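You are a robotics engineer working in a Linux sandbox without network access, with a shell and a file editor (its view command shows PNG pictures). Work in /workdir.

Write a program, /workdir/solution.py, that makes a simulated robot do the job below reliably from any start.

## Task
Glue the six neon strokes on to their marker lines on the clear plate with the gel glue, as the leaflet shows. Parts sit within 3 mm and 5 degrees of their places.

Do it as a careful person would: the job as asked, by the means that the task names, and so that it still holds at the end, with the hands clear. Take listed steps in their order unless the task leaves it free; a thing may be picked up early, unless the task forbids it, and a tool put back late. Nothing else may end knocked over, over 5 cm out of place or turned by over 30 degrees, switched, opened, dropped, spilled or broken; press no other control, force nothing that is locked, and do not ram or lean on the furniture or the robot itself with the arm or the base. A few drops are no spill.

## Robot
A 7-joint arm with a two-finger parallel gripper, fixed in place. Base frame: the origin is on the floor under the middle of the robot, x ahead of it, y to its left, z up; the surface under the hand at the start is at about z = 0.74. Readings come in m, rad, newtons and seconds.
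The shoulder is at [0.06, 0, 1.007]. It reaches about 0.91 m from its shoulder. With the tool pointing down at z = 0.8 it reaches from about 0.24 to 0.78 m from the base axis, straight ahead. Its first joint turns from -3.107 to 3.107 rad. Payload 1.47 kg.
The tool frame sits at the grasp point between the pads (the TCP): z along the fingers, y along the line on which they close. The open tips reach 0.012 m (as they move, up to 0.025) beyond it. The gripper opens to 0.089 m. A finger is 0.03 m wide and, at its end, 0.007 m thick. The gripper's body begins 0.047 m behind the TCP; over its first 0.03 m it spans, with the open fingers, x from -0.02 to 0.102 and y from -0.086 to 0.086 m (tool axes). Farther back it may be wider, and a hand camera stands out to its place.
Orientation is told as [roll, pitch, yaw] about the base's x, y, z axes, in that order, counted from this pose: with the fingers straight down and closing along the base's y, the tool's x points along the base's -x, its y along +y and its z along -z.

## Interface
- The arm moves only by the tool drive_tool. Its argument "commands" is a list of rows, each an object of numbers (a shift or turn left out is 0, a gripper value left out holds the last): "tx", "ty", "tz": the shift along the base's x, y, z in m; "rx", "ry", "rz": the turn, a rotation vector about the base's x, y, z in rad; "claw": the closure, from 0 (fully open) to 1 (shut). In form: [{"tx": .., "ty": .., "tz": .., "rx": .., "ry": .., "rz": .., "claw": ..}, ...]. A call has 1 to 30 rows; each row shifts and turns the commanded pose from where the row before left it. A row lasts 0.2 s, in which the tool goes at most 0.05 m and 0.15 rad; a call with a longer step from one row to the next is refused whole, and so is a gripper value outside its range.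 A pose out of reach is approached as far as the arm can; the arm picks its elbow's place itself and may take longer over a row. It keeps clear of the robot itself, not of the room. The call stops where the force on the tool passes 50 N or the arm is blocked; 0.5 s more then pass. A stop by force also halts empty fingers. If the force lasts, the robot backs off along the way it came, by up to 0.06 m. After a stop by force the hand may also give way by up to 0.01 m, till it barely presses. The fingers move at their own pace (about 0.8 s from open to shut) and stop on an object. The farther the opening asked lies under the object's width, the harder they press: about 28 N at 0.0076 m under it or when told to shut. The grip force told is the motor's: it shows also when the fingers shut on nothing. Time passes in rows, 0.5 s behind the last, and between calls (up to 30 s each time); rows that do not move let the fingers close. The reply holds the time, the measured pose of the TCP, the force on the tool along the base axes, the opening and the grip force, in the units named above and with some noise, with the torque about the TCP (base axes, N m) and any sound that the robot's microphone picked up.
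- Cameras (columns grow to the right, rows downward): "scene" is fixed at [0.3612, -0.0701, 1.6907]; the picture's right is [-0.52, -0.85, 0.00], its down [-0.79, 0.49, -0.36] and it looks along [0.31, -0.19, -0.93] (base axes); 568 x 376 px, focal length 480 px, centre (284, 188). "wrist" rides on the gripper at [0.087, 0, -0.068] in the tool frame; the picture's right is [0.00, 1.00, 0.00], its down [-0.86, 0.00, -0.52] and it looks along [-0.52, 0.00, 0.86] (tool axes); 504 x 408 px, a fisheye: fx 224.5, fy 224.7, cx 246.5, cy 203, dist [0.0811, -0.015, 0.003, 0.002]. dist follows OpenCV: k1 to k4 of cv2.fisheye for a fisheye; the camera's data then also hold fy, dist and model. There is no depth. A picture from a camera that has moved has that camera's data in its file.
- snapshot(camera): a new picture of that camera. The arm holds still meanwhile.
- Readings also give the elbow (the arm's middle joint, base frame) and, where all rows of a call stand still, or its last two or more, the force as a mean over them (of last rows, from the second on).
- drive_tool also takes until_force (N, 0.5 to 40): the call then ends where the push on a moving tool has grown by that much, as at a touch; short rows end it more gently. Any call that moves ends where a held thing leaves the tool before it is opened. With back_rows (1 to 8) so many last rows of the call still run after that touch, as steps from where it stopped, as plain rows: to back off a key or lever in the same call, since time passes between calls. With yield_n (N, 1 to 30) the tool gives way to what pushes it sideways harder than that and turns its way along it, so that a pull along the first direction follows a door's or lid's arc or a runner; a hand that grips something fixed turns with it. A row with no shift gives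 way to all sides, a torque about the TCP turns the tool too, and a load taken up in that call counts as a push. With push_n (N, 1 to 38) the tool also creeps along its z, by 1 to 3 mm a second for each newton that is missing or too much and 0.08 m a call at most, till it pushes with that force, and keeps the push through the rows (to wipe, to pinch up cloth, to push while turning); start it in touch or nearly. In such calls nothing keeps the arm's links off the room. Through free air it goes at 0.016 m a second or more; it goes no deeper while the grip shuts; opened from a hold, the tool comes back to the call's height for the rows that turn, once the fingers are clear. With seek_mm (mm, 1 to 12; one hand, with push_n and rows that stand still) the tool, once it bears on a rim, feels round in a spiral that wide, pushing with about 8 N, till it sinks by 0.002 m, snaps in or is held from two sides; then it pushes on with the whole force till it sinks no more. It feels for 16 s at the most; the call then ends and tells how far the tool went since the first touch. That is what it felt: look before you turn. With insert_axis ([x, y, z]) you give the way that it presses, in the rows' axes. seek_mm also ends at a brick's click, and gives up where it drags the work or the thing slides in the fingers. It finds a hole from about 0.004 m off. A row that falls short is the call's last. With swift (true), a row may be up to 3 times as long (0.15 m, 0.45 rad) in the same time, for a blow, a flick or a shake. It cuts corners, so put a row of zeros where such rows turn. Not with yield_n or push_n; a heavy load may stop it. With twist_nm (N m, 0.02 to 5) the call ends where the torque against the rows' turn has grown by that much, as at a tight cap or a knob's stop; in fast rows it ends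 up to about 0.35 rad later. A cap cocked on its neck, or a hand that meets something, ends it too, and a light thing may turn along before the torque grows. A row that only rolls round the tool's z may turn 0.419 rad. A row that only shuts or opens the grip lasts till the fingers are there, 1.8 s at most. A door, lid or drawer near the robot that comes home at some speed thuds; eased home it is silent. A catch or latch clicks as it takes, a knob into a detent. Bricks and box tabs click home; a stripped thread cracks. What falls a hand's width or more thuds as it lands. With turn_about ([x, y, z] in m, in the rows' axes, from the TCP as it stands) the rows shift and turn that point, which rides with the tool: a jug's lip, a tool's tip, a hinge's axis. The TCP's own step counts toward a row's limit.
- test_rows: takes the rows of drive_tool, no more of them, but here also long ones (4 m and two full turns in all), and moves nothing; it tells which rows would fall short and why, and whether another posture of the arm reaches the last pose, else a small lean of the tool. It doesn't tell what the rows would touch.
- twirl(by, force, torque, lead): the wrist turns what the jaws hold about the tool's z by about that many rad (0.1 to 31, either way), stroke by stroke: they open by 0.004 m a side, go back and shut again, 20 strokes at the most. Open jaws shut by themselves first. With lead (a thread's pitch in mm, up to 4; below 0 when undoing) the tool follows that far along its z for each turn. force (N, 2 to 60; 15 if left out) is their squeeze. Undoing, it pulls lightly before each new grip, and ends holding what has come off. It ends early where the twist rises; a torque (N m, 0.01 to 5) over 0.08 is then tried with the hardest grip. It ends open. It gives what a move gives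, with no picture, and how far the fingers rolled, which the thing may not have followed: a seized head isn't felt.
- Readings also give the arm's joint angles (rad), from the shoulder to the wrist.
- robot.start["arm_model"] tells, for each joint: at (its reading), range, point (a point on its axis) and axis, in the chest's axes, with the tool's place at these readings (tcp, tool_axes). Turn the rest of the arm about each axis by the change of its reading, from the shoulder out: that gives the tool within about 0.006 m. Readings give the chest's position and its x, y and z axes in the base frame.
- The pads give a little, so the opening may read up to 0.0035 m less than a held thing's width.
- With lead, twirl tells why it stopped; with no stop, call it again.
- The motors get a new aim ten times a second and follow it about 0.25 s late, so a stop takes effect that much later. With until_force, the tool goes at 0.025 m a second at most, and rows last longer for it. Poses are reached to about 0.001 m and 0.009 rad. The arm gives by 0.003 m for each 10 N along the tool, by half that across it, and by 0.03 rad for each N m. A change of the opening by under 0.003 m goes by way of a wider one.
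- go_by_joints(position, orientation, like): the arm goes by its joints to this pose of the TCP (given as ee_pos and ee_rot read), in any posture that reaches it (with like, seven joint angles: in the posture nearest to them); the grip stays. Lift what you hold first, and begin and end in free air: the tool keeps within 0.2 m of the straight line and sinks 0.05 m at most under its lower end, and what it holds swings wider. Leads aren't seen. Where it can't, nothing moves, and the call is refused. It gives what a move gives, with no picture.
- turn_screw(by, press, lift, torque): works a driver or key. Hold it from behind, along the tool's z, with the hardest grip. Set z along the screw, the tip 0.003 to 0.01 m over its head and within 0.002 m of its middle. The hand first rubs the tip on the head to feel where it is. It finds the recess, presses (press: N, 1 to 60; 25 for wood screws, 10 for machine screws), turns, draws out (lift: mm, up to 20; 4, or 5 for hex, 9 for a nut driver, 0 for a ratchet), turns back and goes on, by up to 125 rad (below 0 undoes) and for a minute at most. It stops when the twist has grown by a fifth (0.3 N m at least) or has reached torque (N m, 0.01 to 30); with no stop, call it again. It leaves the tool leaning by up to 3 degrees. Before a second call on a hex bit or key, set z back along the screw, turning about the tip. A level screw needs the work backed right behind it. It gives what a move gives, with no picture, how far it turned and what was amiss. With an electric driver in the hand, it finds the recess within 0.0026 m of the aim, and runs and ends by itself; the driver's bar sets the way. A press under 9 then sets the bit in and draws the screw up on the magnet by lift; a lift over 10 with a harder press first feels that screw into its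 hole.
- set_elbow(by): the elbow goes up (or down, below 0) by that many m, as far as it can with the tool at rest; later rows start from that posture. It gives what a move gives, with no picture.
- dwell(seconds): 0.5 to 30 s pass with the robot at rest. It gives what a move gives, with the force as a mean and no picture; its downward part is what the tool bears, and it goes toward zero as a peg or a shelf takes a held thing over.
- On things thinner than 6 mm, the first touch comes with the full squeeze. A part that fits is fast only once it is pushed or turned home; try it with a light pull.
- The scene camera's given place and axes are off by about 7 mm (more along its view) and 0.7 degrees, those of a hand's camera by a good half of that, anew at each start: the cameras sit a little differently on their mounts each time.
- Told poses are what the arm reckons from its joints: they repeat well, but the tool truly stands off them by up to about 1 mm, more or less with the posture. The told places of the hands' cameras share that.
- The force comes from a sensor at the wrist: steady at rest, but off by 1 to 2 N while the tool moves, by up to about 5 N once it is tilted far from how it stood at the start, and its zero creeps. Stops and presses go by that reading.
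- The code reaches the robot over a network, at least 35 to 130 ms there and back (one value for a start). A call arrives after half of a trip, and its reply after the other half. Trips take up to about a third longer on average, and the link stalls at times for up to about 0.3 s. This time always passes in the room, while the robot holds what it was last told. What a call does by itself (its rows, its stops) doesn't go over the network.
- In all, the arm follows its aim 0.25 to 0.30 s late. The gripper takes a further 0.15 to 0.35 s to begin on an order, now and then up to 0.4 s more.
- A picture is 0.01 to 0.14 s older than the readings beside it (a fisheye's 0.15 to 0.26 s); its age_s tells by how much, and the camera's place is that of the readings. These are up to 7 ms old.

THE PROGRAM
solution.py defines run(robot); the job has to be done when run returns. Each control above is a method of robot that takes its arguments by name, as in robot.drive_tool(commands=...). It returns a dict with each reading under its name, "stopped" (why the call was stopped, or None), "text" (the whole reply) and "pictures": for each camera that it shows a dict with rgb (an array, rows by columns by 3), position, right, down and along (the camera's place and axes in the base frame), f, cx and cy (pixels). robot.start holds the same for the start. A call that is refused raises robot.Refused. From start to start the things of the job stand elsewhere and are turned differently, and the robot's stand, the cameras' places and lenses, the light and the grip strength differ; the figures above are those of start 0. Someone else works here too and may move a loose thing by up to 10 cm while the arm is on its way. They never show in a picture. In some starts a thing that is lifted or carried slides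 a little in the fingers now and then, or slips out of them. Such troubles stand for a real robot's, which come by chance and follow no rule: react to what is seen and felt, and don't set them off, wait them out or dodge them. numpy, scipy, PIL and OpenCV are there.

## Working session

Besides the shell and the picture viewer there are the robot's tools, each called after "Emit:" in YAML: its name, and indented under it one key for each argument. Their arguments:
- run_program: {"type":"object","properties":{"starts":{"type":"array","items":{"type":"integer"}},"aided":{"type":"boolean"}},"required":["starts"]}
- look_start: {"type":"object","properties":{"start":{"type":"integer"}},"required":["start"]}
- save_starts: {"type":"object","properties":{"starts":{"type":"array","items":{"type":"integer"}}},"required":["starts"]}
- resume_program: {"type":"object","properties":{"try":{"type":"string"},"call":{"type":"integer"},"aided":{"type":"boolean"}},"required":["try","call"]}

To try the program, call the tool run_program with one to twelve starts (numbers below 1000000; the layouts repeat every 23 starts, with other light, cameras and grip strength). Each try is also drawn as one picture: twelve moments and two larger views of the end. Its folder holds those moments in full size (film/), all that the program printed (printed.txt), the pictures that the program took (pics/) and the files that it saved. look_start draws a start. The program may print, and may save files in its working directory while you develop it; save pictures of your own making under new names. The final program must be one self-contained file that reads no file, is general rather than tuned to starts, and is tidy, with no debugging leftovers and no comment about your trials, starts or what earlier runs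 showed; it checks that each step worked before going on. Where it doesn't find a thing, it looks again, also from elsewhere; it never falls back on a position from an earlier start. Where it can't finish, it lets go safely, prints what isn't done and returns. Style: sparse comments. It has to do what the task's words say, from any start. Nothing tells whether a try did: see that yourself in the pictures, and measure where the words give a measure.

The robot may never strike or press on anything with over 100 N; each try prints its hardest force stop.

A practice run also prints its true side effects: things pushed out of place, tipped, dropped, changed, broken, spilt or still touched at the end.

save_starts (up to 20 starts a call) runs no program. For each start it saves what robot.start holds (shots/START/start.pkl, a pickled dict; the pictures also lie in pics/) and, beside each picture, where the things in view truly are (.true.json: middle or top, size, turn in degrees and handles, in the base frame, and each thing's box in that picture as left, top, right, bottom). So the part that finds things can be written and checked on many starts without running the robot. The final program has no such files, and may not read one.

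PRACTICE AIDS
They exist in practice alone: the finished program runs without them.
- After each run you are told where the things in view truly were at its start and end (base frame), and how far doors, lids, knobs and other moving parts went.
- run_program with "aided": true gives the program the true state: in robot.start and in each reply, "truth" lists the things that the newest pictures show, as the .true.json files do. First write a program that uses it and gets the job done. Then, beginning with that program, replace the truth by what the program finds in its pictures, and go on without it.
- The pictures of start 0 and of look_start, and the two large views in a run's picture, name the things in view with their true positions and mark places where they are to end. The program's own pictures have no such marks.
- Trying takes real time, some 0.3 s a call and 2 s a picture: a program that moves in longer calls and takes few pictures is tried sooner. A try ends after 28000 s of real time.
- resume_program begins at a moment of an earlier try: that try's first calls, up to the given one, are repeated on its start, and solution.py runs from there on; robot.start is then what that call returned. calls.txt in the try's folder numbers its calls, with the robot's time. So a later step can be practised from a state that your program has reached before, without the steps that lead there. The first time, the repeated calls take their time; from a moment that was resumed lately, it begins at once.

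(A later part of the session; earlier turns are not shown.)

View /tmp/m0.png

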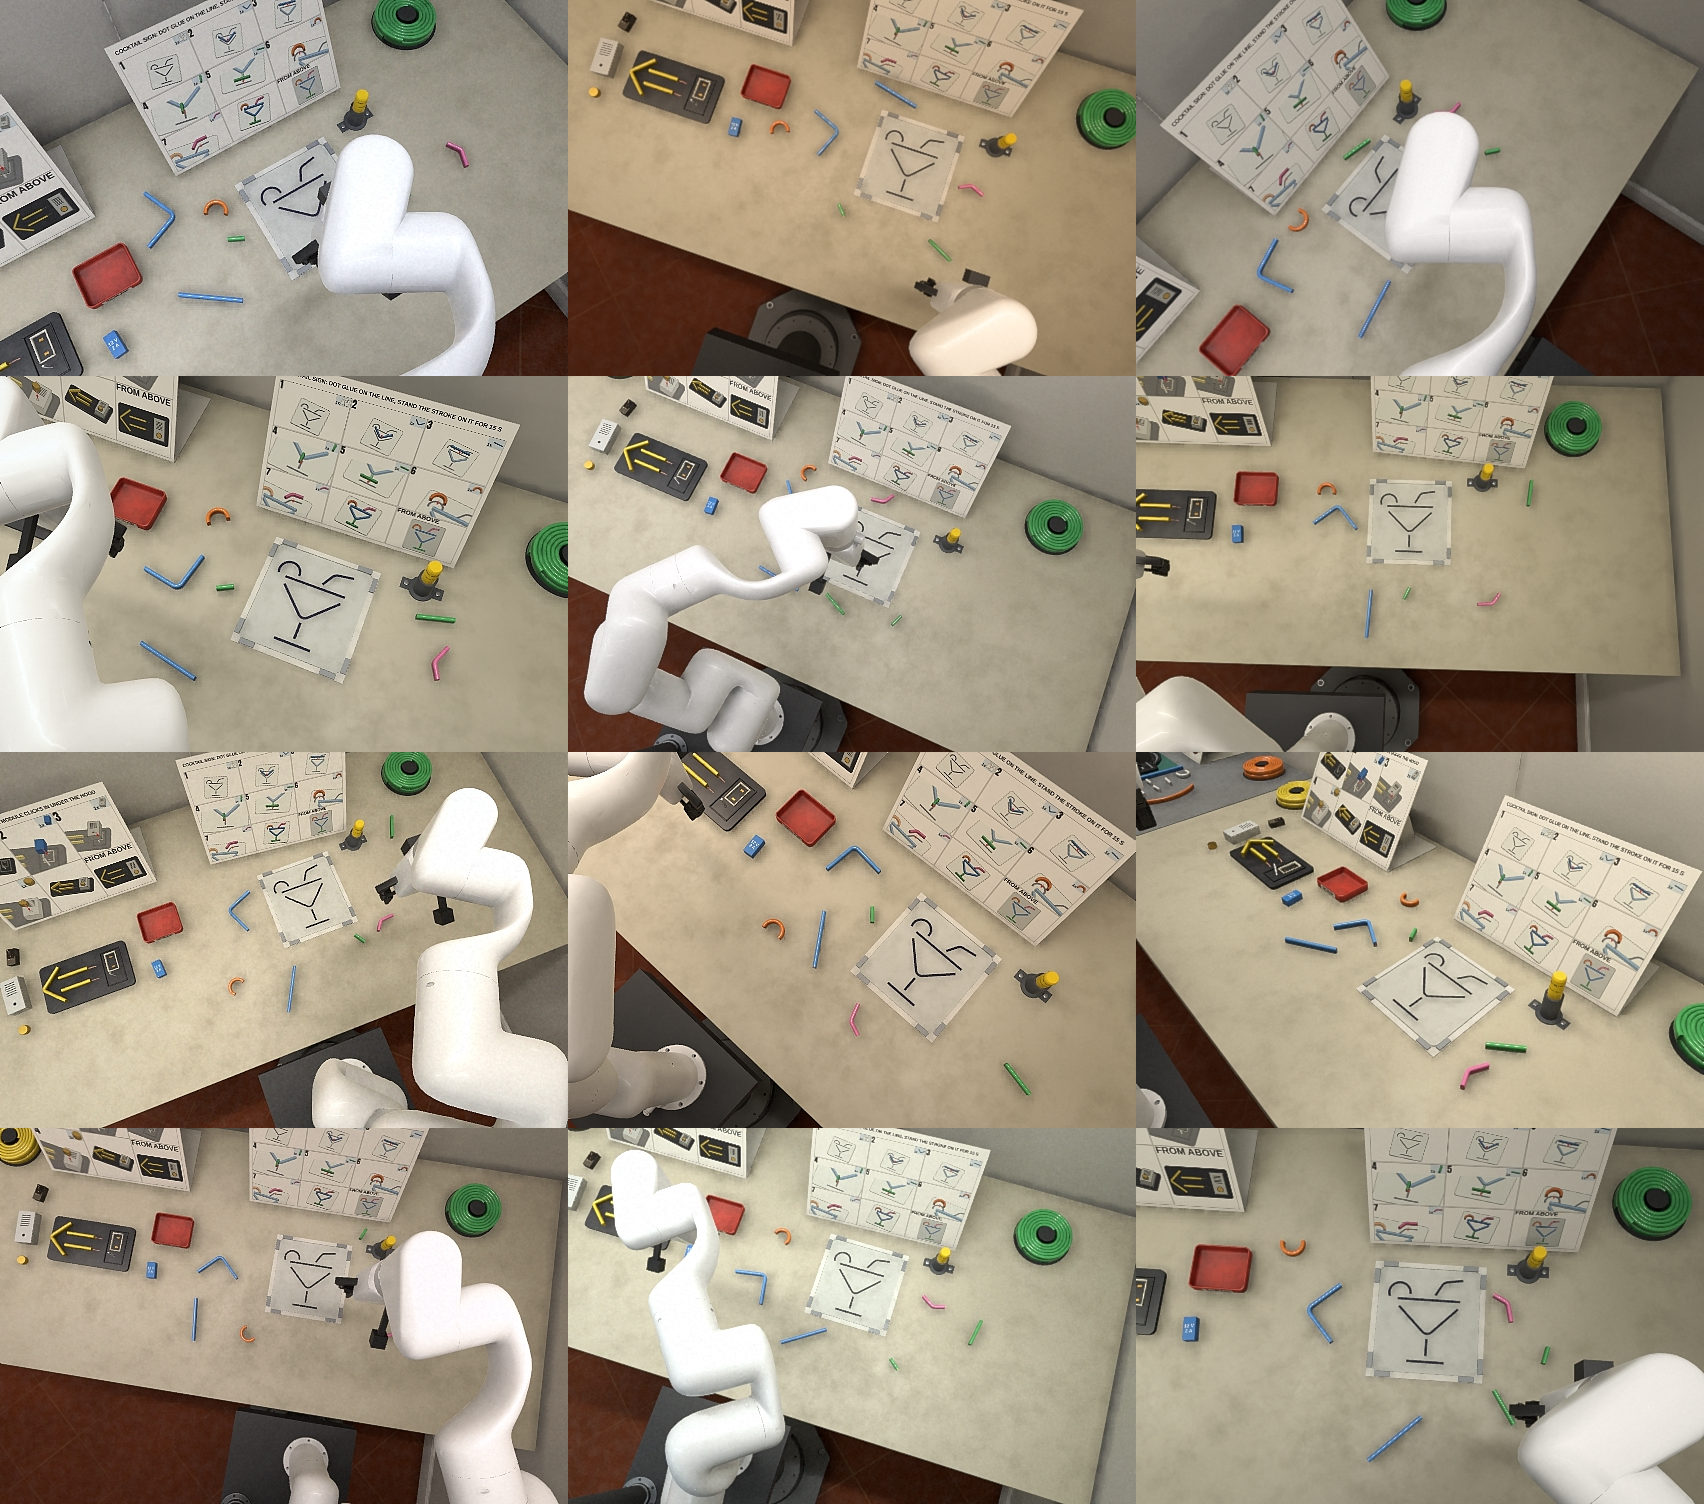

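View /tmp/m1.png

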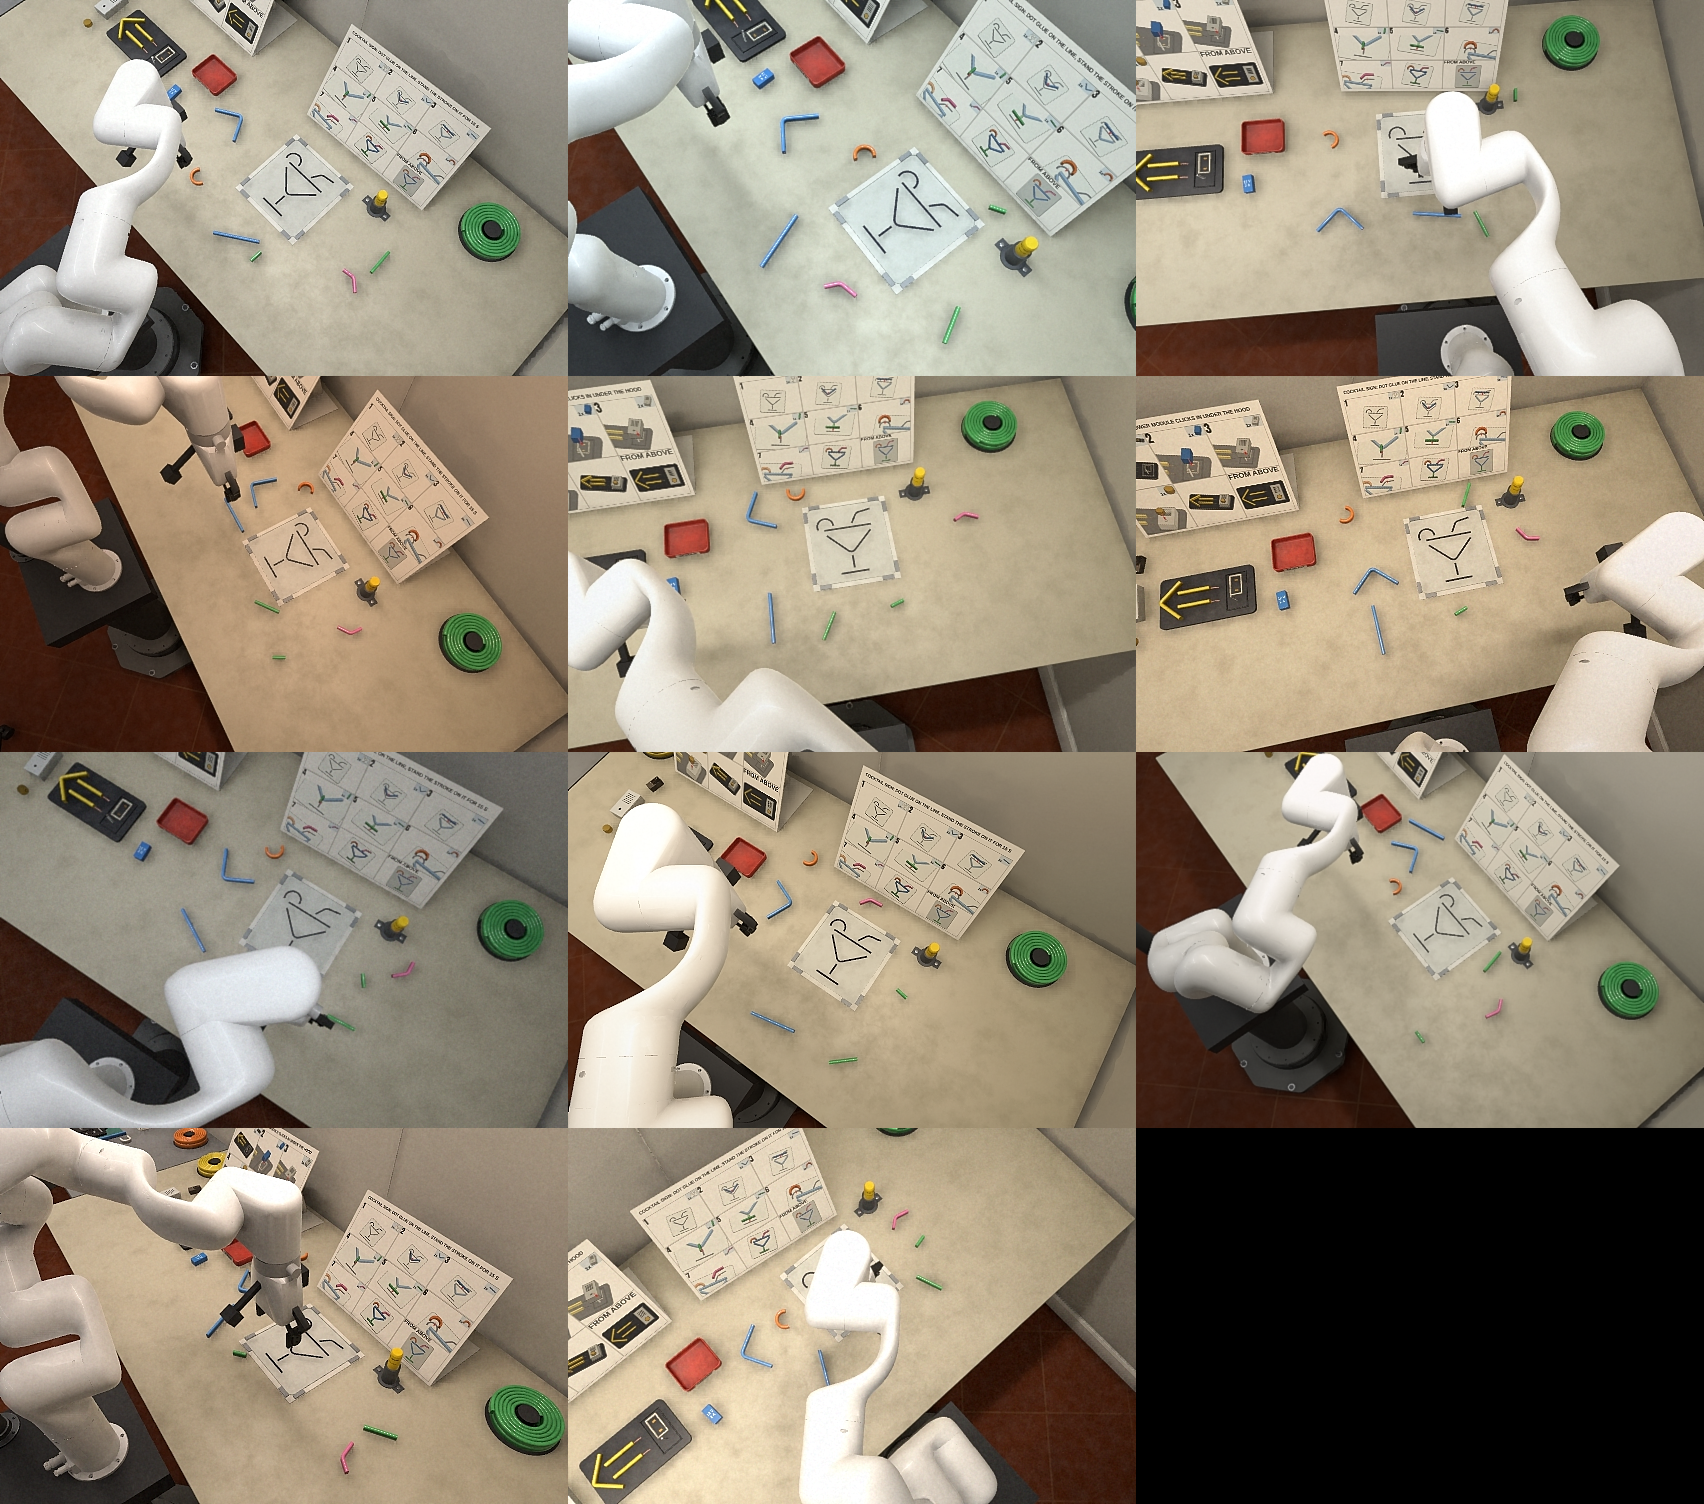

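```bash
cd /workdir; mkdir -p dev; cat > dev/base.py <<'E'
import numpy as np, cv2, pickle
from scipy.spatial.transform import Rotation as Rot
R0=np.diag([-1.,1,-1])
def rot_of(r): return Rot.from_euler('xyz',r['ee_rot']).as_matrix()@R0
def tool(yaw=0,pitch=0):
    return Rot.from_euler('z',yaw).as_matrix()@Rot.from_euler('y',pitch).as_matrix()@R0
class A:
    def __init__(s,robot):
        s.r=robot; s.last=robot.start; s.n=0; s.log=[]
    @property
    def p(s): return np.array(s.last['ee_pos'])
    @property
    def R(s): return rot_of(s.last)
    def drive(s,rows,**k):
        s.last=s.r.drive_tool(commands=rows,**k); return s.last
    def go(s,p,R=None,step=0.04,claw=None,**k):
        R=s.R if R is None else R
        d=np.array(p)-s.p; w=Rot.from_matrix(R@s.R.T).as_rotvec()
        n=int(max(1,np.ceil(np.linalg.norm(d)/step),np.ceil(np.linalg.norm(w)/0.14)))
        row=dict(zip(['tx','ty','tz','rx','ry','rz'],map(float,np.r_[d,w]/n)))
        if claw is not None: row['claw']=claw
        while n>0:
            s.drive([row]*min(n,30),**k); n-=30
        print('go',np.round(p,4),'->',s.last['ee_pos'],s.last['ee_rot'],s.last['wrist_force'],s.last['opening'],s.last['gripper_force'],s.last['stopped'],s.last['time_s'])
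        return s.last
    def snap(s,cam='wrist',tag=''):
        r=s.r.snapshot(camera=cam); 
        s.log.append(dict(tag=tag,cam=cam,pic=r['pictures'][cam],pos=r.get('ee_pos'),rot=r.get('ee_rot'),truth=r.get('truth'),opening=r.get('opening')))
        pickle.dump(s.log,open('log.pkl','wb'))
        return r
E
cat dev/base.py > solution.py; cat >> solution.py <<'E'
def run(robot):
    a=A(robot)
    print(robot.start['truth'])
    r=a.go([0.55,-0.2,0.93],tool(0,-0.3))
    print(r['text']); print(r.keys(), r['pictures'].keys())
    r=a.snap(); print(r['text'])
    a.go([0.72,-0.14,0.93],tool(0,-0.3)); a.snap()
    a.go([0.72,-0.26,0.93],tool(0,-0.3)); a.snap()
    a.go([0.72,-0.38,0.93],tool(0,-0.3)); a.snap()
    a.go([0.55,-0.4,0.93],tool(0,-0.3))
    a.go([0.67,-0.475,0.83],tool(0,-0.5)); a.snap()
    a.go([0.55,-0.3,0.93],tool(0,0))
    a.go([0.62,-0.28,0.82],tool(0,0.3)); a.snap()
    a.go([0.55,-0.3,0.88],tool(0,0))
    a.go([0.632,-0.115,0.79],tool(0,0)); a.snap()
    a.go([0.709,-0.112,0.78],tool(0,0)); a.snap()
E
```

```text
(no output)
```

Emit:
run_program:
  starts: [0]
  aided: true

```text
start 0: the program ran to its end; ended at 20 s after 19 calls; force stops 0; side effects: none; picture: runs/003_start0/film.png
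truly, at the start (base frame, m): blue neon vee middle [0.751, -0.003, 0.748], turned -22.0 degrees; long blue neon stroke middle [0.555, -0.016, 0.748], turned 54.0 degrees; short green neon stroke middle [0.632, -0.115, 0.748], turned 154.0 degrees; long green neon stroke middle [0.518, -0.435, 0.748], turned 108.0 degrees; orange neon curl middle [0.709, -0.112, 0.748], turned -132.0 degrees; pink neon hook middle [0.55, -0.613, 0.748], turned 150.0 degrees; marked clear plate middle [0.62, -0.28, 0.745], turned -90.0 degrees; gel glue bottle middle [0.735, -0.475, 0.8], turned -90.0 degrees
truly, at the end (base frame, m): blue neon vee middle [0.751, -0.003, 0.748], turned -22.0 degrees; long blue neon stroke middle [0.555, -0.016, 0.748], turned 54.0 degrees; short green neon stroke middle [0.632, -0.115, 0.748], turned 154.0 degrees; long green neon stroke middle [0.518, -0.435, 0.748], turned 108.0 degrees; orange neon curl middle [0.709, -0.112, 0.748], turned -132.0 degrees; pink neon hook middle [0.55, -0.613, 0.748], turned 150.0 degrees; marked clear plate middle [0.62, -0.28, 0.745], turned -90.0 degrees; scrap tray middle [0.695, 0.135, 0.752], turned -90.0 degrees; cocktail sign leaflet middle [0.916, -0.281, 0.873], turned -90.0 degrees; new module middle [0.57, 0.175, 0.749], turned -84.0 degrees; gel glue bottle middle [0.735, -0.475, 0.8], turned -90.0 degrees
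': 'orange neon curl', 'centre': [0.709, -0.112, 0.748], 'size': [0.05, 0.035, 0.016], 'yaw': -132.0, 'tilt': 0, 'foot_top_z': [0.74, 0.756]}, {'name': 'pink neon hook', 'centre': [0.55, -0.613, 0.748], 'size': [0.058, 0.04, 0.016], 'yaw': 150.0, 'tilt': 0, 'foot_top_z': [0.74, 0.756]}, {'name': 'marked clear plate', 'centre': [0.62, -0.28, 0.745], 'size': [0.2, 0.21, 0.004], 'yaw': -90.0, 'tilt': 0, 'foot_top_z': [0.743, 0.747]}, {'name': 'gel glue bottle', 'centre': [0.735, -0.475, 0.8], 'size': [0.026, 0.026, 0.097], 'yaw': -90.0, 'tilt': 0, 'foot_top_z': [0.752, 0.849]}]
go [ 0.55 -0.2   0.93] -> [0.5499, -0.2001, 0.93] [-0.002, -0.297, 0.0] [0.5, -0.4, 0.6] 0.0888 0.1 None 1.2
time_s: 1.2
ee_pos: [0.5499, -0.2001, 0.93]
ee_rot: [-0.002, -0.297, 0.0]
wrist_force: [0.5, -0.4, 0.6]
torque: [0.06, 0.1, 0.02]
opening: 0.0888
gripper_force: 0.1
joint angles: [-0.445, 0.068, 0.024, 2.162, 0.192, 0.648, 2.585]
elbow: [0.126, -0.03, 1.296]
joints allow a turn about the tool's z of: [0.349, -5.585]
chest position: [-0.0001, 0.0002, 1.0072]
chest axes: [[1.0, 0.0, 0.0001], [0.0, 1.0, -0.0001], [-0.0001, 0.0001, 1.0]]
dict_keys(['stopped', 'text', 'time_s', 'ee_pos', 'ee_rot', 'wrist_force', 'torque', 'opening', 'gripper_force', 'joint angles', 'elbow', "joints allow a turn about the tool's z of", 'chest position', 'chest axes', 'truth', 'pictures']) dict_keys([])
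taken
go [ 0.72 -0.14  0.93] -> [0.7196, -0.1402, 0.9289] [0.0, -0.305, -0.002] [0.5, -0.4, -0.1] 0.0888 0.1 None 3.1
go [ 0.72 -0.26  0.93] -> [0.72, -0.259, 0.9317] [0.007, -0.299, 0.002] [0.4, 0.1, 0.1] 0.0888 0.0 None 4.4
go [ 0.72 -0.38  0.93] -> [0.7205, -0.3808, 0.9294] [-0.002, -0.302, 0.002] [0.5, -0.1, 0.0] 0.0888 0.1 None 6.0
go [ 0.55 -0.4   0.93] -> [0.5491, -0.3997, 0.9305] [-0.005, -0.298, -0.003] [0.1, -0.6, 0.0] 0.0888 0.0 None 7.9
go [ 0.67  -0.475  0.83 ] -> [0.6702, -0.4752, 0.829] [0.008, -0.494, -0.002] [0.4, -1.0, -0.2] 0.0888 0.1 None 9.7
go [ 0.55 -0.3   0.93] -> [0.5504, -0.2999, 0.9307] [-0.01, -0.01, 0.002] [0.0, 0.2, 0.3] 0.0888 0.1 None 11.8
go [ 0.62 -0.28  0.82] -> [0.62, -0.2794, 0.819] [0.006, 0.307, 0.0] [-0.7, 0.2, 0.6] 0.0888 0.0 None 13.5
go [ 0.55 -0.3   0.88] -> [0.551, -0.3007, 0.8803] [-0.002, 0.002, 0.0] [0.1, 0.1, 0.2] 0.0888 0.0 None 15.6
go [ 0.632 -0.115  0.79 ] -> [0.6313, -0.1157, 0.791] [-0.002, 0.0, 0.0] [0.0, -0.1, 0.4] 0.0888 0.1 None 18.2
go [ 0.709 -0.112  0.78 ] -> [0.7088, -0.1122, 0.78] [0.005, -0.003, 0.0] [-0.2, -0.3, 0.1] 0.0888 0.0 None 19.5
```

```bash
cd /workdir; ls -R runs/003_start0 | head -50; cat runs/003_start0/calls.txt | head -5 | cut -c1-200; python3 -c "
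from PIL import Image
import glob
f=sorted(glob.glob('runs/003_start0/pics/*wrist.png'));print(f)
W=Image.new('RGB',(1008*2,816))
for i,k in enumerate([1,2]):
    W.paste(Image.open(f[k+1]).rotate(180).resize((1008,816),Image.LANCZOS),(i*1008,0))
W.save('/tmp/a.png')
W=Image.new('RGB',(1008*2,816*2))
for i,k in enumerate([-4,-3,-2,-1]):
    W.paste(Image.open(f[k]).rotate(180).resize((1008,816),Image.LANCZOS),(i%2*1008,i//2*816))
W.save('/tmp/b.png')
"
```

```text
runs/003_start0:
calls.txt
film
film.png
log.pkl
pics
printed.txt
solution.py

runs/003_start0/film:
00_0s.png
01_0s.png
02_6s.png
03_6s.png
04_6s.png
05_12s.png
06_12s.png
07_18s.png
08_18s.png
09_18s.png
10_20s.png
11_20s.png

runs/003_start0/pics:
000_scene.json
000_scene.png
000_wrist.json
000_wrist.png
002_wrist.json
002_wrist.png
004_wrist.json
004_wrist.png
006_wrist.json
006_wrist.png
009_wrist.json
009_wrist.png
012_wrist.json
012_wrist.png
016_wrist.json
016_wrist.png
020_wrist.json
020_wrist.png
022_wrist.json
022_wrist.png
1 1.2 s drive_tool
2 1.3 s snapshot
3 3.1 s drive_tool
4 3.2 s snapshot
5 4.4 s drive_tool
['runs/003_start0/pics/000_wrist.png', 'runs/003_start0/pics/002_wrist.png', 'runs/003_start0/pics/004_wrist.png', 'runs/003_start0/pics/006_wrist.png', 'runs/003_start0/pics/009_wrist.png', 'runs/003_start0/pics/012_wrist.png', 'runs/003_start0/pics/016_wrist.png', 'runs/003_start0/pics/020_wrist.png', 'runs/003_start0/pics/022_wrist.png']
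```

View /tmp/a.png

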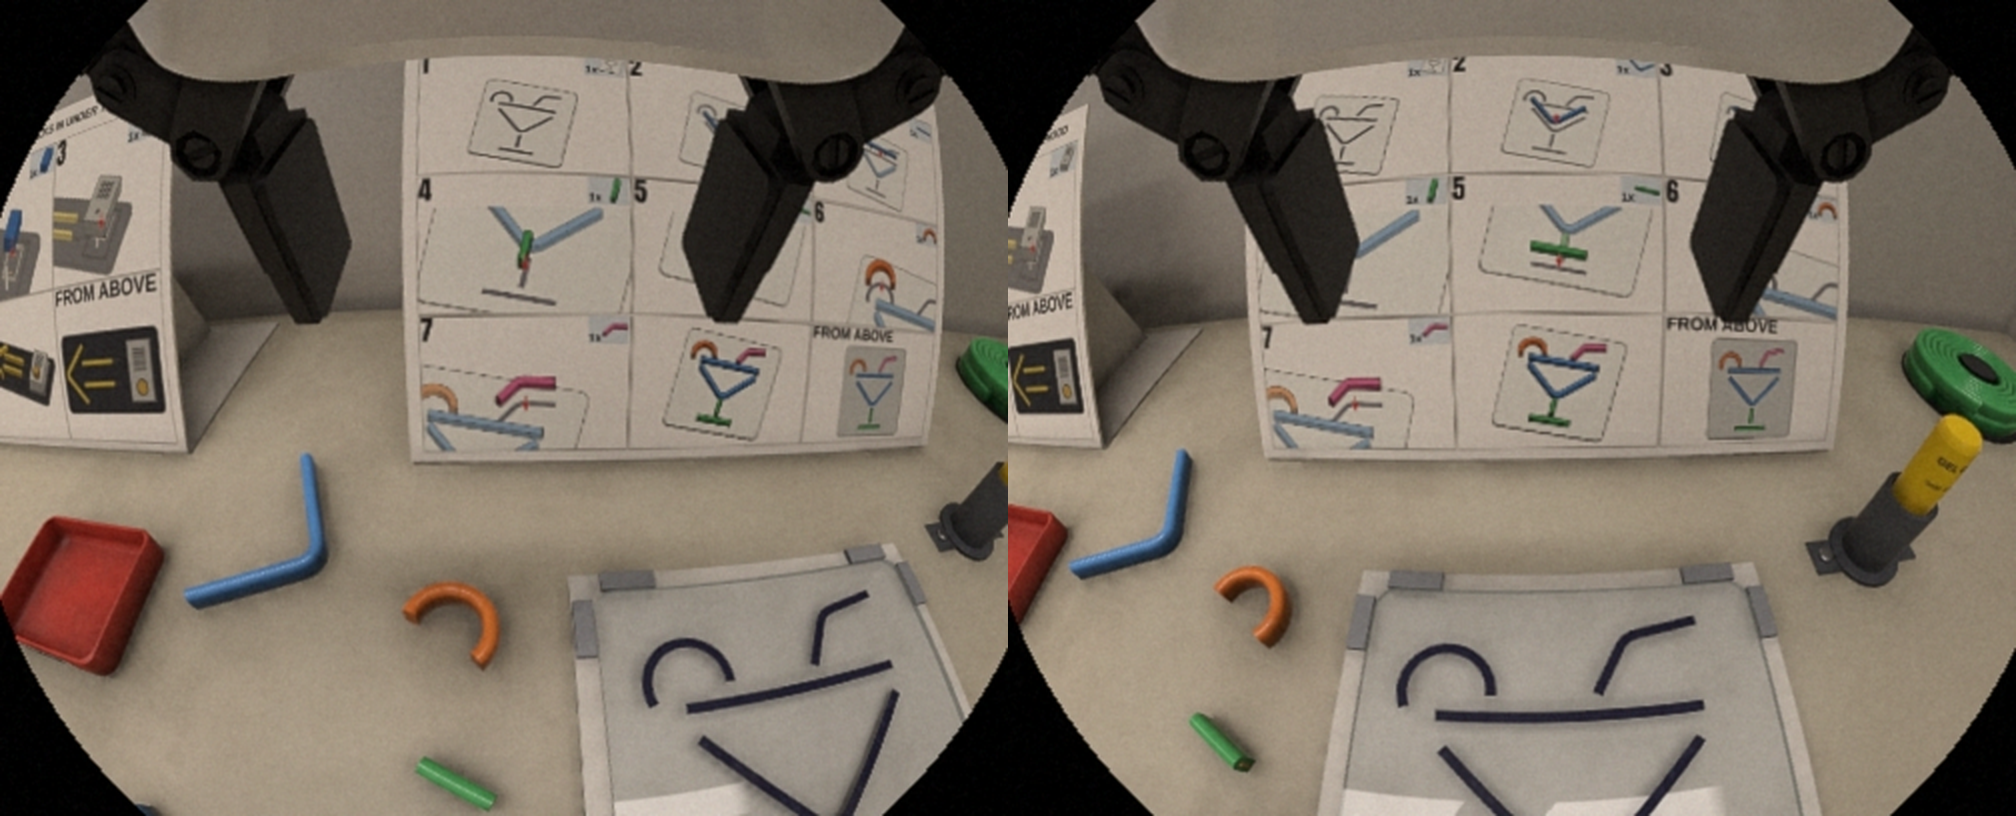

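View /tmp/b.png

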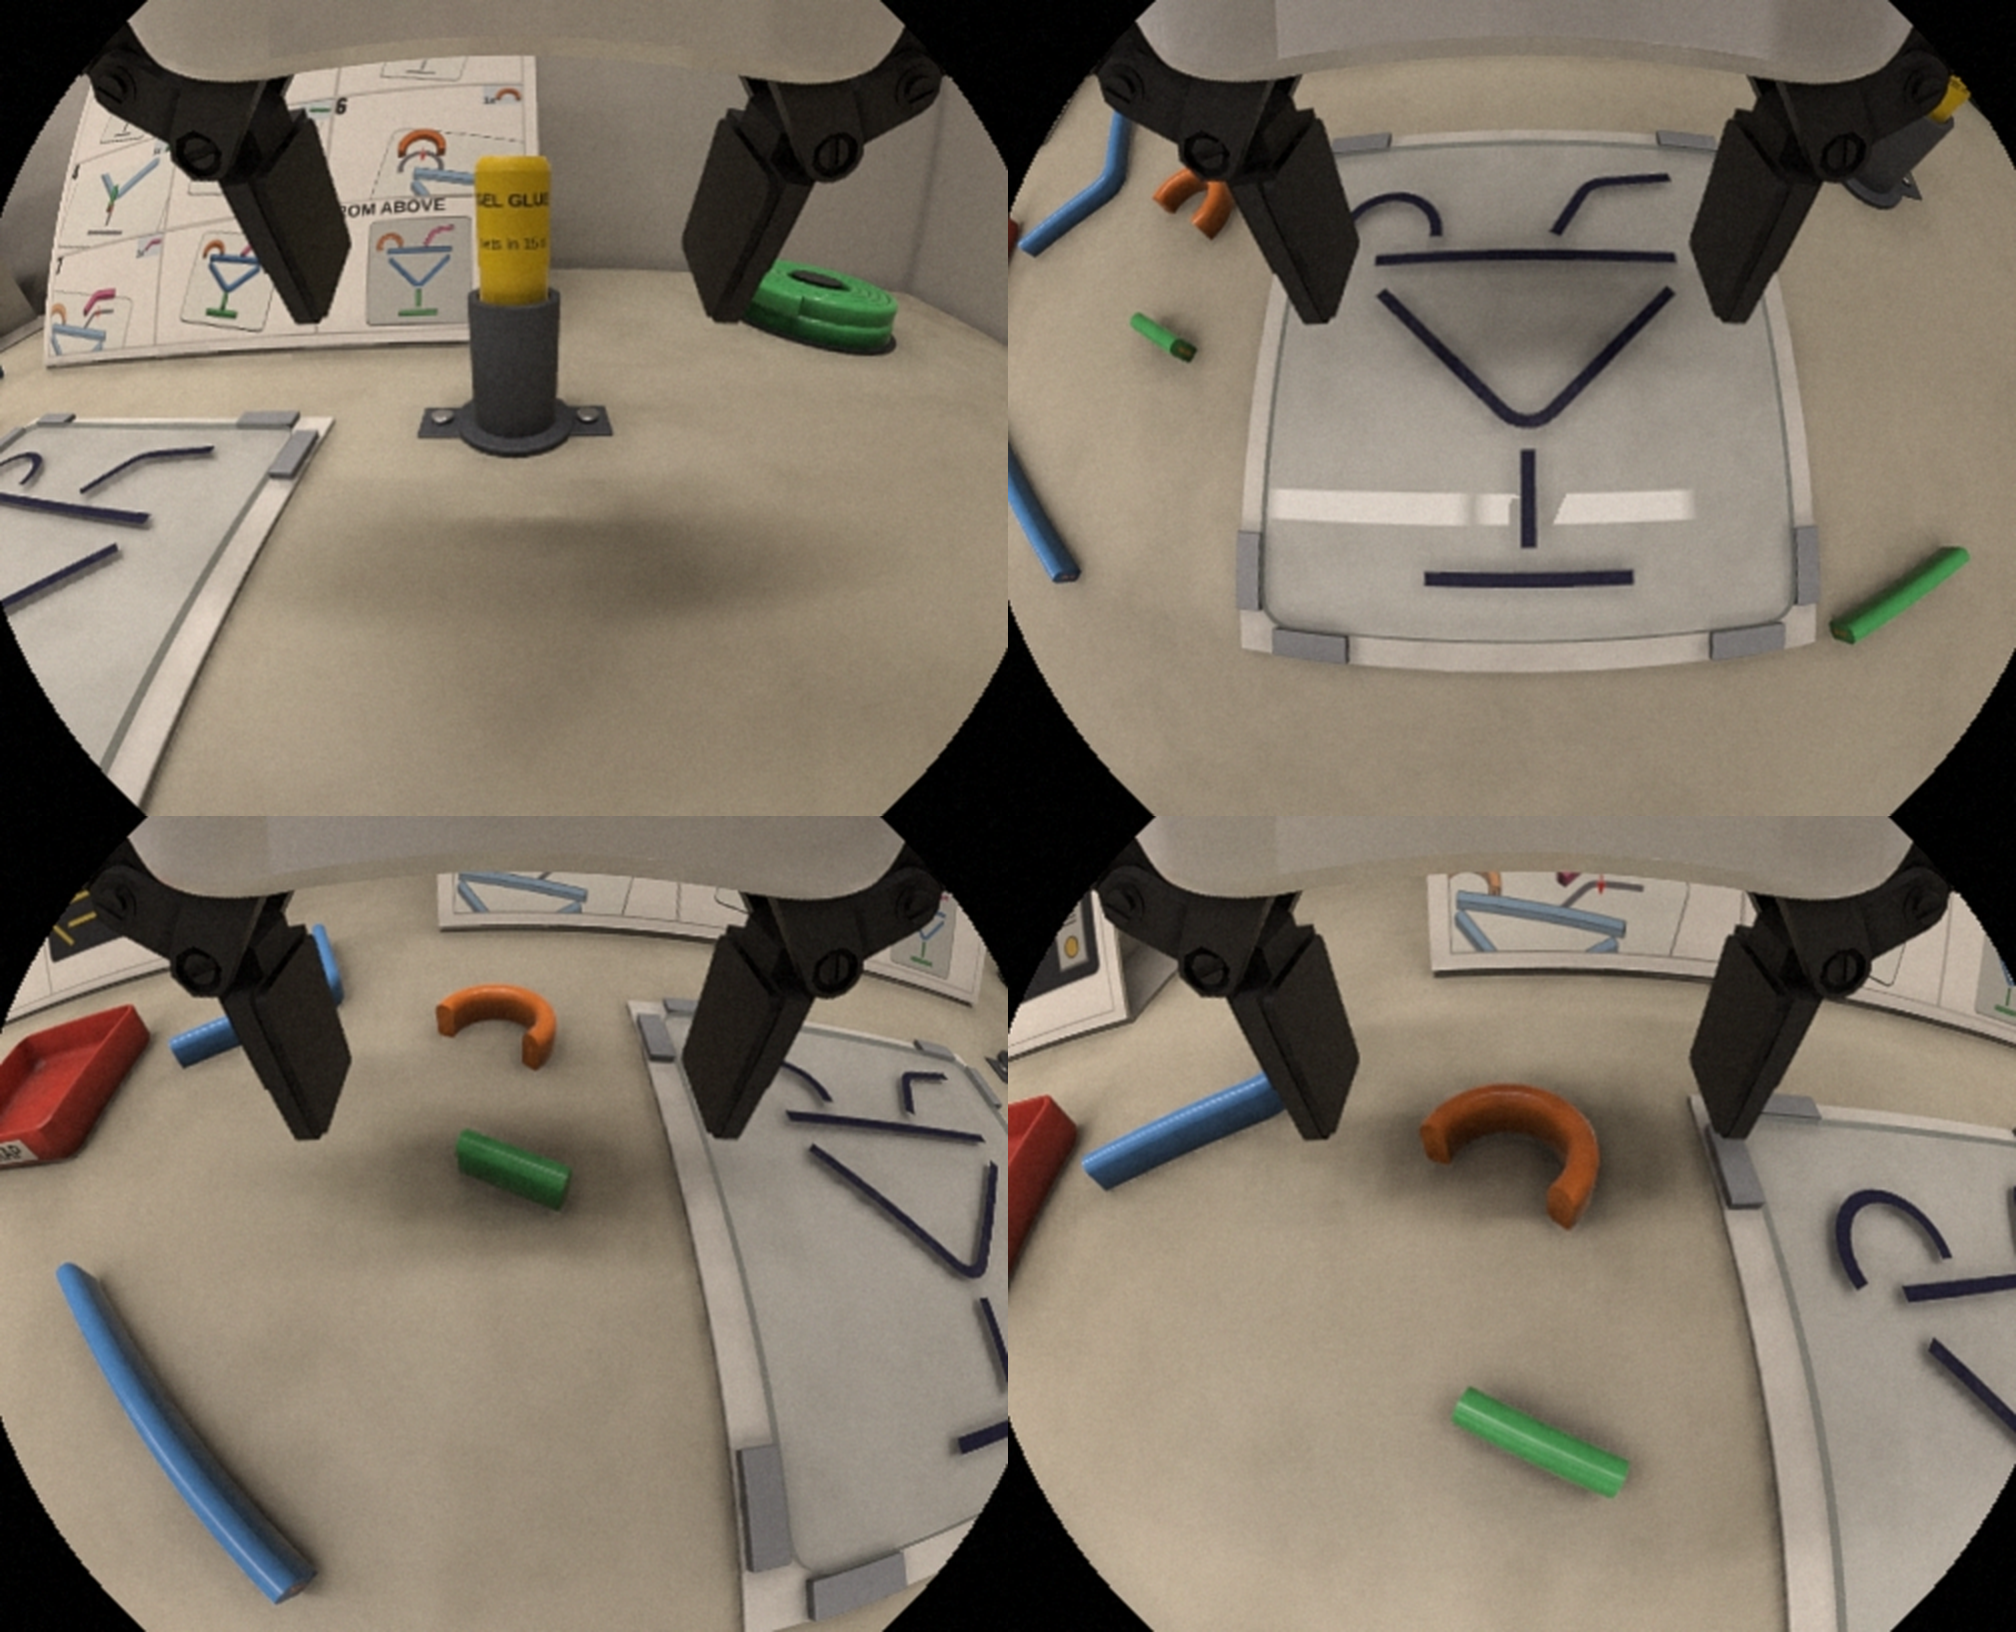

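```bash
cd /workdir; cat dev/base.py > solution.py; cat >> solution.py <<'E'
def run(robot):
    a=A(robot)
    for c in [0.2,0.4,0.5,0.6,0.7,0.8,0.9,1.0,0.4]:
        r=a.drive([{'claw':c}]); r=a.drive([{}]*2); print(c,r['opening'],r['gripper_force'],r['time_s'])
        if c in (0.7,0.9,1.0): a.snap()
    a.go([0.735,-0.475,0.92],tool(0,0)); a.go([0.735,-0.475,0.92],tool(0,0)); a.snap()
    a.go([0.735,-0.475,0.833],tool(0,0),step=0.01); a.go([0.735,-0.475,0.833],tool(0,0));a.snap()
    for c in [0.66,0.70,0.74]:
        r=a.drive([{'claw':c}]); r=a.drive([{}]*2); print(c,r['opening'],r['gripper_force'],r['wrist_force'],r['time_s'])
    a.snap()
    a.go([0.735,-0.475,0.92],step=0.01); r=a.snap(); print([t for t in r['truth'] if 'glue' in t['name']])
    a.go([0.62,-0.28,0.88],tool(0,0)); a.snap(); a.snap('scene')
    r=a.go([0.62,-0.28,0.80],tool(0,0),step=0.003,until_force=2); print(r['text']); a.snap()
    r=robot.dwell(seconds=1); print(r['text'])
    a.go([0.62,-0.28,0.85],tool(0,0)); r=a.snap(); print(r['truth'])
    a.go([0.62,-0.25,0.85],tool(0,0)); a.snap()
E
```

```text
(no output)
```

Emit:
run_program:
  starts: [0]
  aided: true

```text
start 0: the program ran to its end; ended at 46 s after 46 calls; force stops 0; side effects: none; picture: runs/004_start0/film.png
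truly, at the start (base frame, m): blue neon vee middle [0.751, -0.003, 0.748], turned -22.0 degrees; long blue neon stroke middle [0.555, -0.016, 0.748], turned 54.0 degrees; short green neon stroke middle [0.632, -0.115, 0.748], turned 154.0 degrees; long green neon stroke middle [0.518, -0.435, 0.748], turned 108.0 degrees; orange neon curl middle [0.709, -0.112, 0.748], turned -132.0 degrees; pink neon hook middle [0.55, -0.613, 0.748], turned 150.0 degrees; marked clear plate middle [0.62, -0.28, 0.745], turned -90.0 degrees; gel glue bottle middle [0.735, -0.475, 0.8], turned -90.0 degrees
truly, at the end (base frame, m): blue neon vee middle [0.751, -0.003, 0.748], turned -22.0 degrees; long blue neon stroke middle [0.555, -0.016, 0.748], turned 54.0 degrees; short green neon stroke middle [0.632, -0.115, 0.748], turned 154.0 degrees; long green neon stroke middle [0.518, -0.435, 0.748], turned 108.0 degrees; orange neon curl middle [0.709, -0.112, 0.748], turned -132.0 degrees; pink neon hook middle [0.55, -0.613, 0.748], turned 150.0 degrees; marked clear plate middle [0.62, -0.28, 0.745], turned -90.0 degrees; gel glue bottle middle [0.735, -0.475, 0.8], turned -90.0 degrees; cocktail sign leaflet middle [0.916, -0.281, 0.873], turned -90.0 degrees; scrap tray middle [0.695, 0.135, 0.752], turned -90.0 degrees; new module middle [0.57, 0.175, 0.749], turned -84.0 degrees
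4]
ee_rot: [0.007, -0.004, 0.002]
wrist_force: [0.4, 0.1, 0.1]
torque: [-0.01, 0.05, 0.01]
opening: 0.0228
gripper_force: 0.2
joint angles: [-0.461, 0.714, -0.005, 1.517, 0.016, 0.911, 2.665]
elbow: [0.2672, -0.103, 1.194]
joints allow a turn about the tool's z of: [0.698, -6.283]
chest position: [-0.0, 0.0001, 1.0072]
chest axes: [[1.0, 0.0, 0.0], [0.0, 1.0, 0.0], [0.0, 0.0, 1.0]]
time_s: 43.7
ee_pos: [0.6199, -0.2797, 0.7988]
ee_rot: [0.007, -0.004, 0.002]
wrist_force: [0.2, 0.0, 0.0]
mean force: [-0.04, 0.02, 0.14]
torque: [-0.01, 0.01, 0.0]
opening: 0.0228
gripper_force: 0.1
joint angles: [-0.461, 0.714, -0.005, 1.517, 0.016, 0.911, 2.665]
elbow: [0.2672, -0.103, 1.194]
chest position: [-0.0, 0.0001, 1.0072]
chest axes: [[1.0, 0.0, 0.0], [0.0, 1.0, 0.0], [0.0, 0.0, 1.0]]
go [ 0.62 -0.28  0.85] -> [0.6197, -0.28, 0.8498] [0.002, 0.003, -0.007] [0.0, -0.2, -0.2] 0.0228 0.1 None 44.7
[{'name': 'blue neon vee', 'centre': [0.751, -0.003, 0.748], 'size': [0.122, 0.06, 0.016], 'yaw': -22.0, 'tilt': 0, 'foot_top_z': [0.74, 0.756]}, {'name': 'long blue neon stroke', 'centre': [0.555, -0.016, 0.748], 'size': [0.124, 0.008, 0.016], 'yaw': 54.0, 'tilt': 0, 'foot_top_z': [0.74, 0.756]}, {'name': 'short green neon stroke', 'centre': [0.632, -0.115, 0.748], 'size': [0.008, 0.034, 0.016], 'yaw': 154.0, 'tilt': 0, 'foot_top_z': [0.74, 0.756]}, {'name': 'long green neon stroke', 'centre': [0.518, -0.435, 0.748], 'size': [0.072, 0.008, 0.016], 'yaw': 108.0, 'tilt': 0, 'foot_top_z': [0.74, 0.756]}, {'name': 'orange neon curl', 'centre': [0.709, -0.112, 0.748], 'size': [0.05, 0.035, 0.016], 'yaw': -132.0, 'tilt': 0, 'foot_top_z': [0.74, 0.756]}, {'name': 'pink neon hook', 'centre': [0.55, -0.613, 0.748], 'size': [0.058, 0.04, 0.016], 'yaw': 150.0, 'tilt': 0, 'foot_top_z': [0.74, 0.756]},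 {'name': 'marked clear plate', 'centre': [0.62, -0.28, 0.745], 'size': [0.2, 0.21, 0.004], 'yaw': -90.0, 'tilt': 0, 'foot_top_z': [0.743, 0.747]}, {'name': 'gel glue bottle', 'centre': [0.735, -0.475, 0.8], 'size': [0.026, 0.026, 0.097], 'yaw': -90.0, 'tilt': 0, 'foot_top_z': [0.752, 0.849]}, {'name': 'cocktail sign leaflet', 'centre': [0.916, -0.281, 0.873], 'size': [0.42, 0.193, 0.265], 'yaw': -90.0, 'tilt': 0, 'foot_top_z': [0.74, 1.005]}, {'name': 'scrap tray', 'centre': [0.695, 0.135, 0.752], 'size': [0.11, 0.09, 0.024], 'yaw': -90.0, 'tilt': 0, 'foot_top_z': [0.74, 0.764]}]
go [ 0.62 -0.25  0.85] -> [0.6204, -0.2491, 0.8504] [0.0, 0.002, 0.003] [-0.1, -0.4, 0.2] 0.0228 0.2 None 45.8
```

```bash
cd /workdir; head -22 runs/004_start0/printed.txt | cut -c1-200; cat > dev/mont.py <<'E'
import sys,glob
from PIL import Image, ImageDraw
# mont.py rundir cols scale idx... [crop=l,t,r,b]
d=sys.argv[1]; cols=int(sys.argv[2]); sc=float(sys.argv[3]); crop=None; idx=[]
for a in sys.argv[4:]:
    if a.startswith('crop='): crop=tuple(map(int,a[5:].split(',')))
    else: idx.append(int(a))
f=sorted(glob.glob(d+'/pics/*wrist.png'))
ims=[]
for k in idx:
    im=Image.open(f[k]).rotate(180)
    if crop: im=im.crop(crop)
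    im=im.resize((int(im.width*sc),int(im.height*sc)),Image.LANCZOS); ImageDraw.Draw(im).text((3,3),f'{k} '+f[k][-13:-10],fill='red'); ims.append(im)
w,h=ims[0].size
W=Image.new('RGB',(w*cols,h*((len(ims)+cols-1)//cols)))
for i,im in enumerate(ims): W.paste(im,(i%cols*w,i//cols*h))
W.save('/tmp/a.png'); print(len(f))
E
python3 dev/mont.py runs/004_start0 3 1 1 2 3 4 5 6 7 8 9
```

```text
0.2 0.0708 0.1 2.2
0.4 0.0528 0.0 4.7
0.5 0.0439 0.0 6.9
0.6 0.036 0.0 9.2
0.7 0.0268 0.0 11.7
0.8 0.018 0.1 14.0
0.9 0.0079 0.1 16.3
1.0 0.0 22.3 18.7
0.4 0.0532 0.1 21.4
go [ 0.735 -0.475  0.92 ] -> [0.6403, -0.3867, 0.9483] [-0.002, 0.0, 0.002] [-0.3, 0.0, -0.1] 0.0532 0.1 None 23.5
go [ 0.735 -0.475  0.92 ] -> [0.6405, -0.3864, 0.948] [-0.002, 0.0, 0.002] [-0.1, -0.1, 0.0] 0.0532 0.0 None 24.3
go [ 0.735 -0.475  0.833] -> [0.6406, -0.388, 0.9459] [-0.002, -0.002, 0.002] [-0.1, 0.1, -0.1] 0.0532 0.0 None 25.2
go [ 0.735 -0.475  0.833] -> [0.6407, -0.3877, 0.945] [-0.002, 0.0, 0.002] [0.0, 0.2, 0.1] 0.0532 0.1 None 26.1
0.66 0.03 0.1 [0.1, -0.1, 0.2] 28.4
0.7 0.0271 0.1 [0.0, 0.1, 0.2] 30.8
0.74 0.0228 0.1 [-0.2, 0.0, 0.1] 32.9
go [ 0.735 -0.475  0.92 ] -> [0.6412, -0.3883, 0.9443] [-0.002, -0.002, 0.002] [-0.2, 0.0, 0.6] 0.0228 0.1 None 34.0
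[{'name': 'gel glue bottle', 'centre': [0.735, -0.475, 0.8], 'size': [0.026, 0.026, 0.097], 'yaw': -90.0, 'tilt': 0, 'foot_top_z': [0.752, 0.849]}]
go [ 0.62 -0.28  0.88] -> [0.6193, -0.2798, 0.8807] [-0.003, -0.002, 0.0] [-0.2, -0.3, 0.2] 0.0228 0.0 None 35.7
go [ 0.62 -0.28  0.8 ] -> [0.6197, -0.2796, 0.7984] [0.007, -0.004, 0.002] [0.4, 0.1, 0.1] 0.0228 0.2 None 42.0
time_s: 42.0
ee_pos: [0.6197, -0.2796, 0.7984]
12
```

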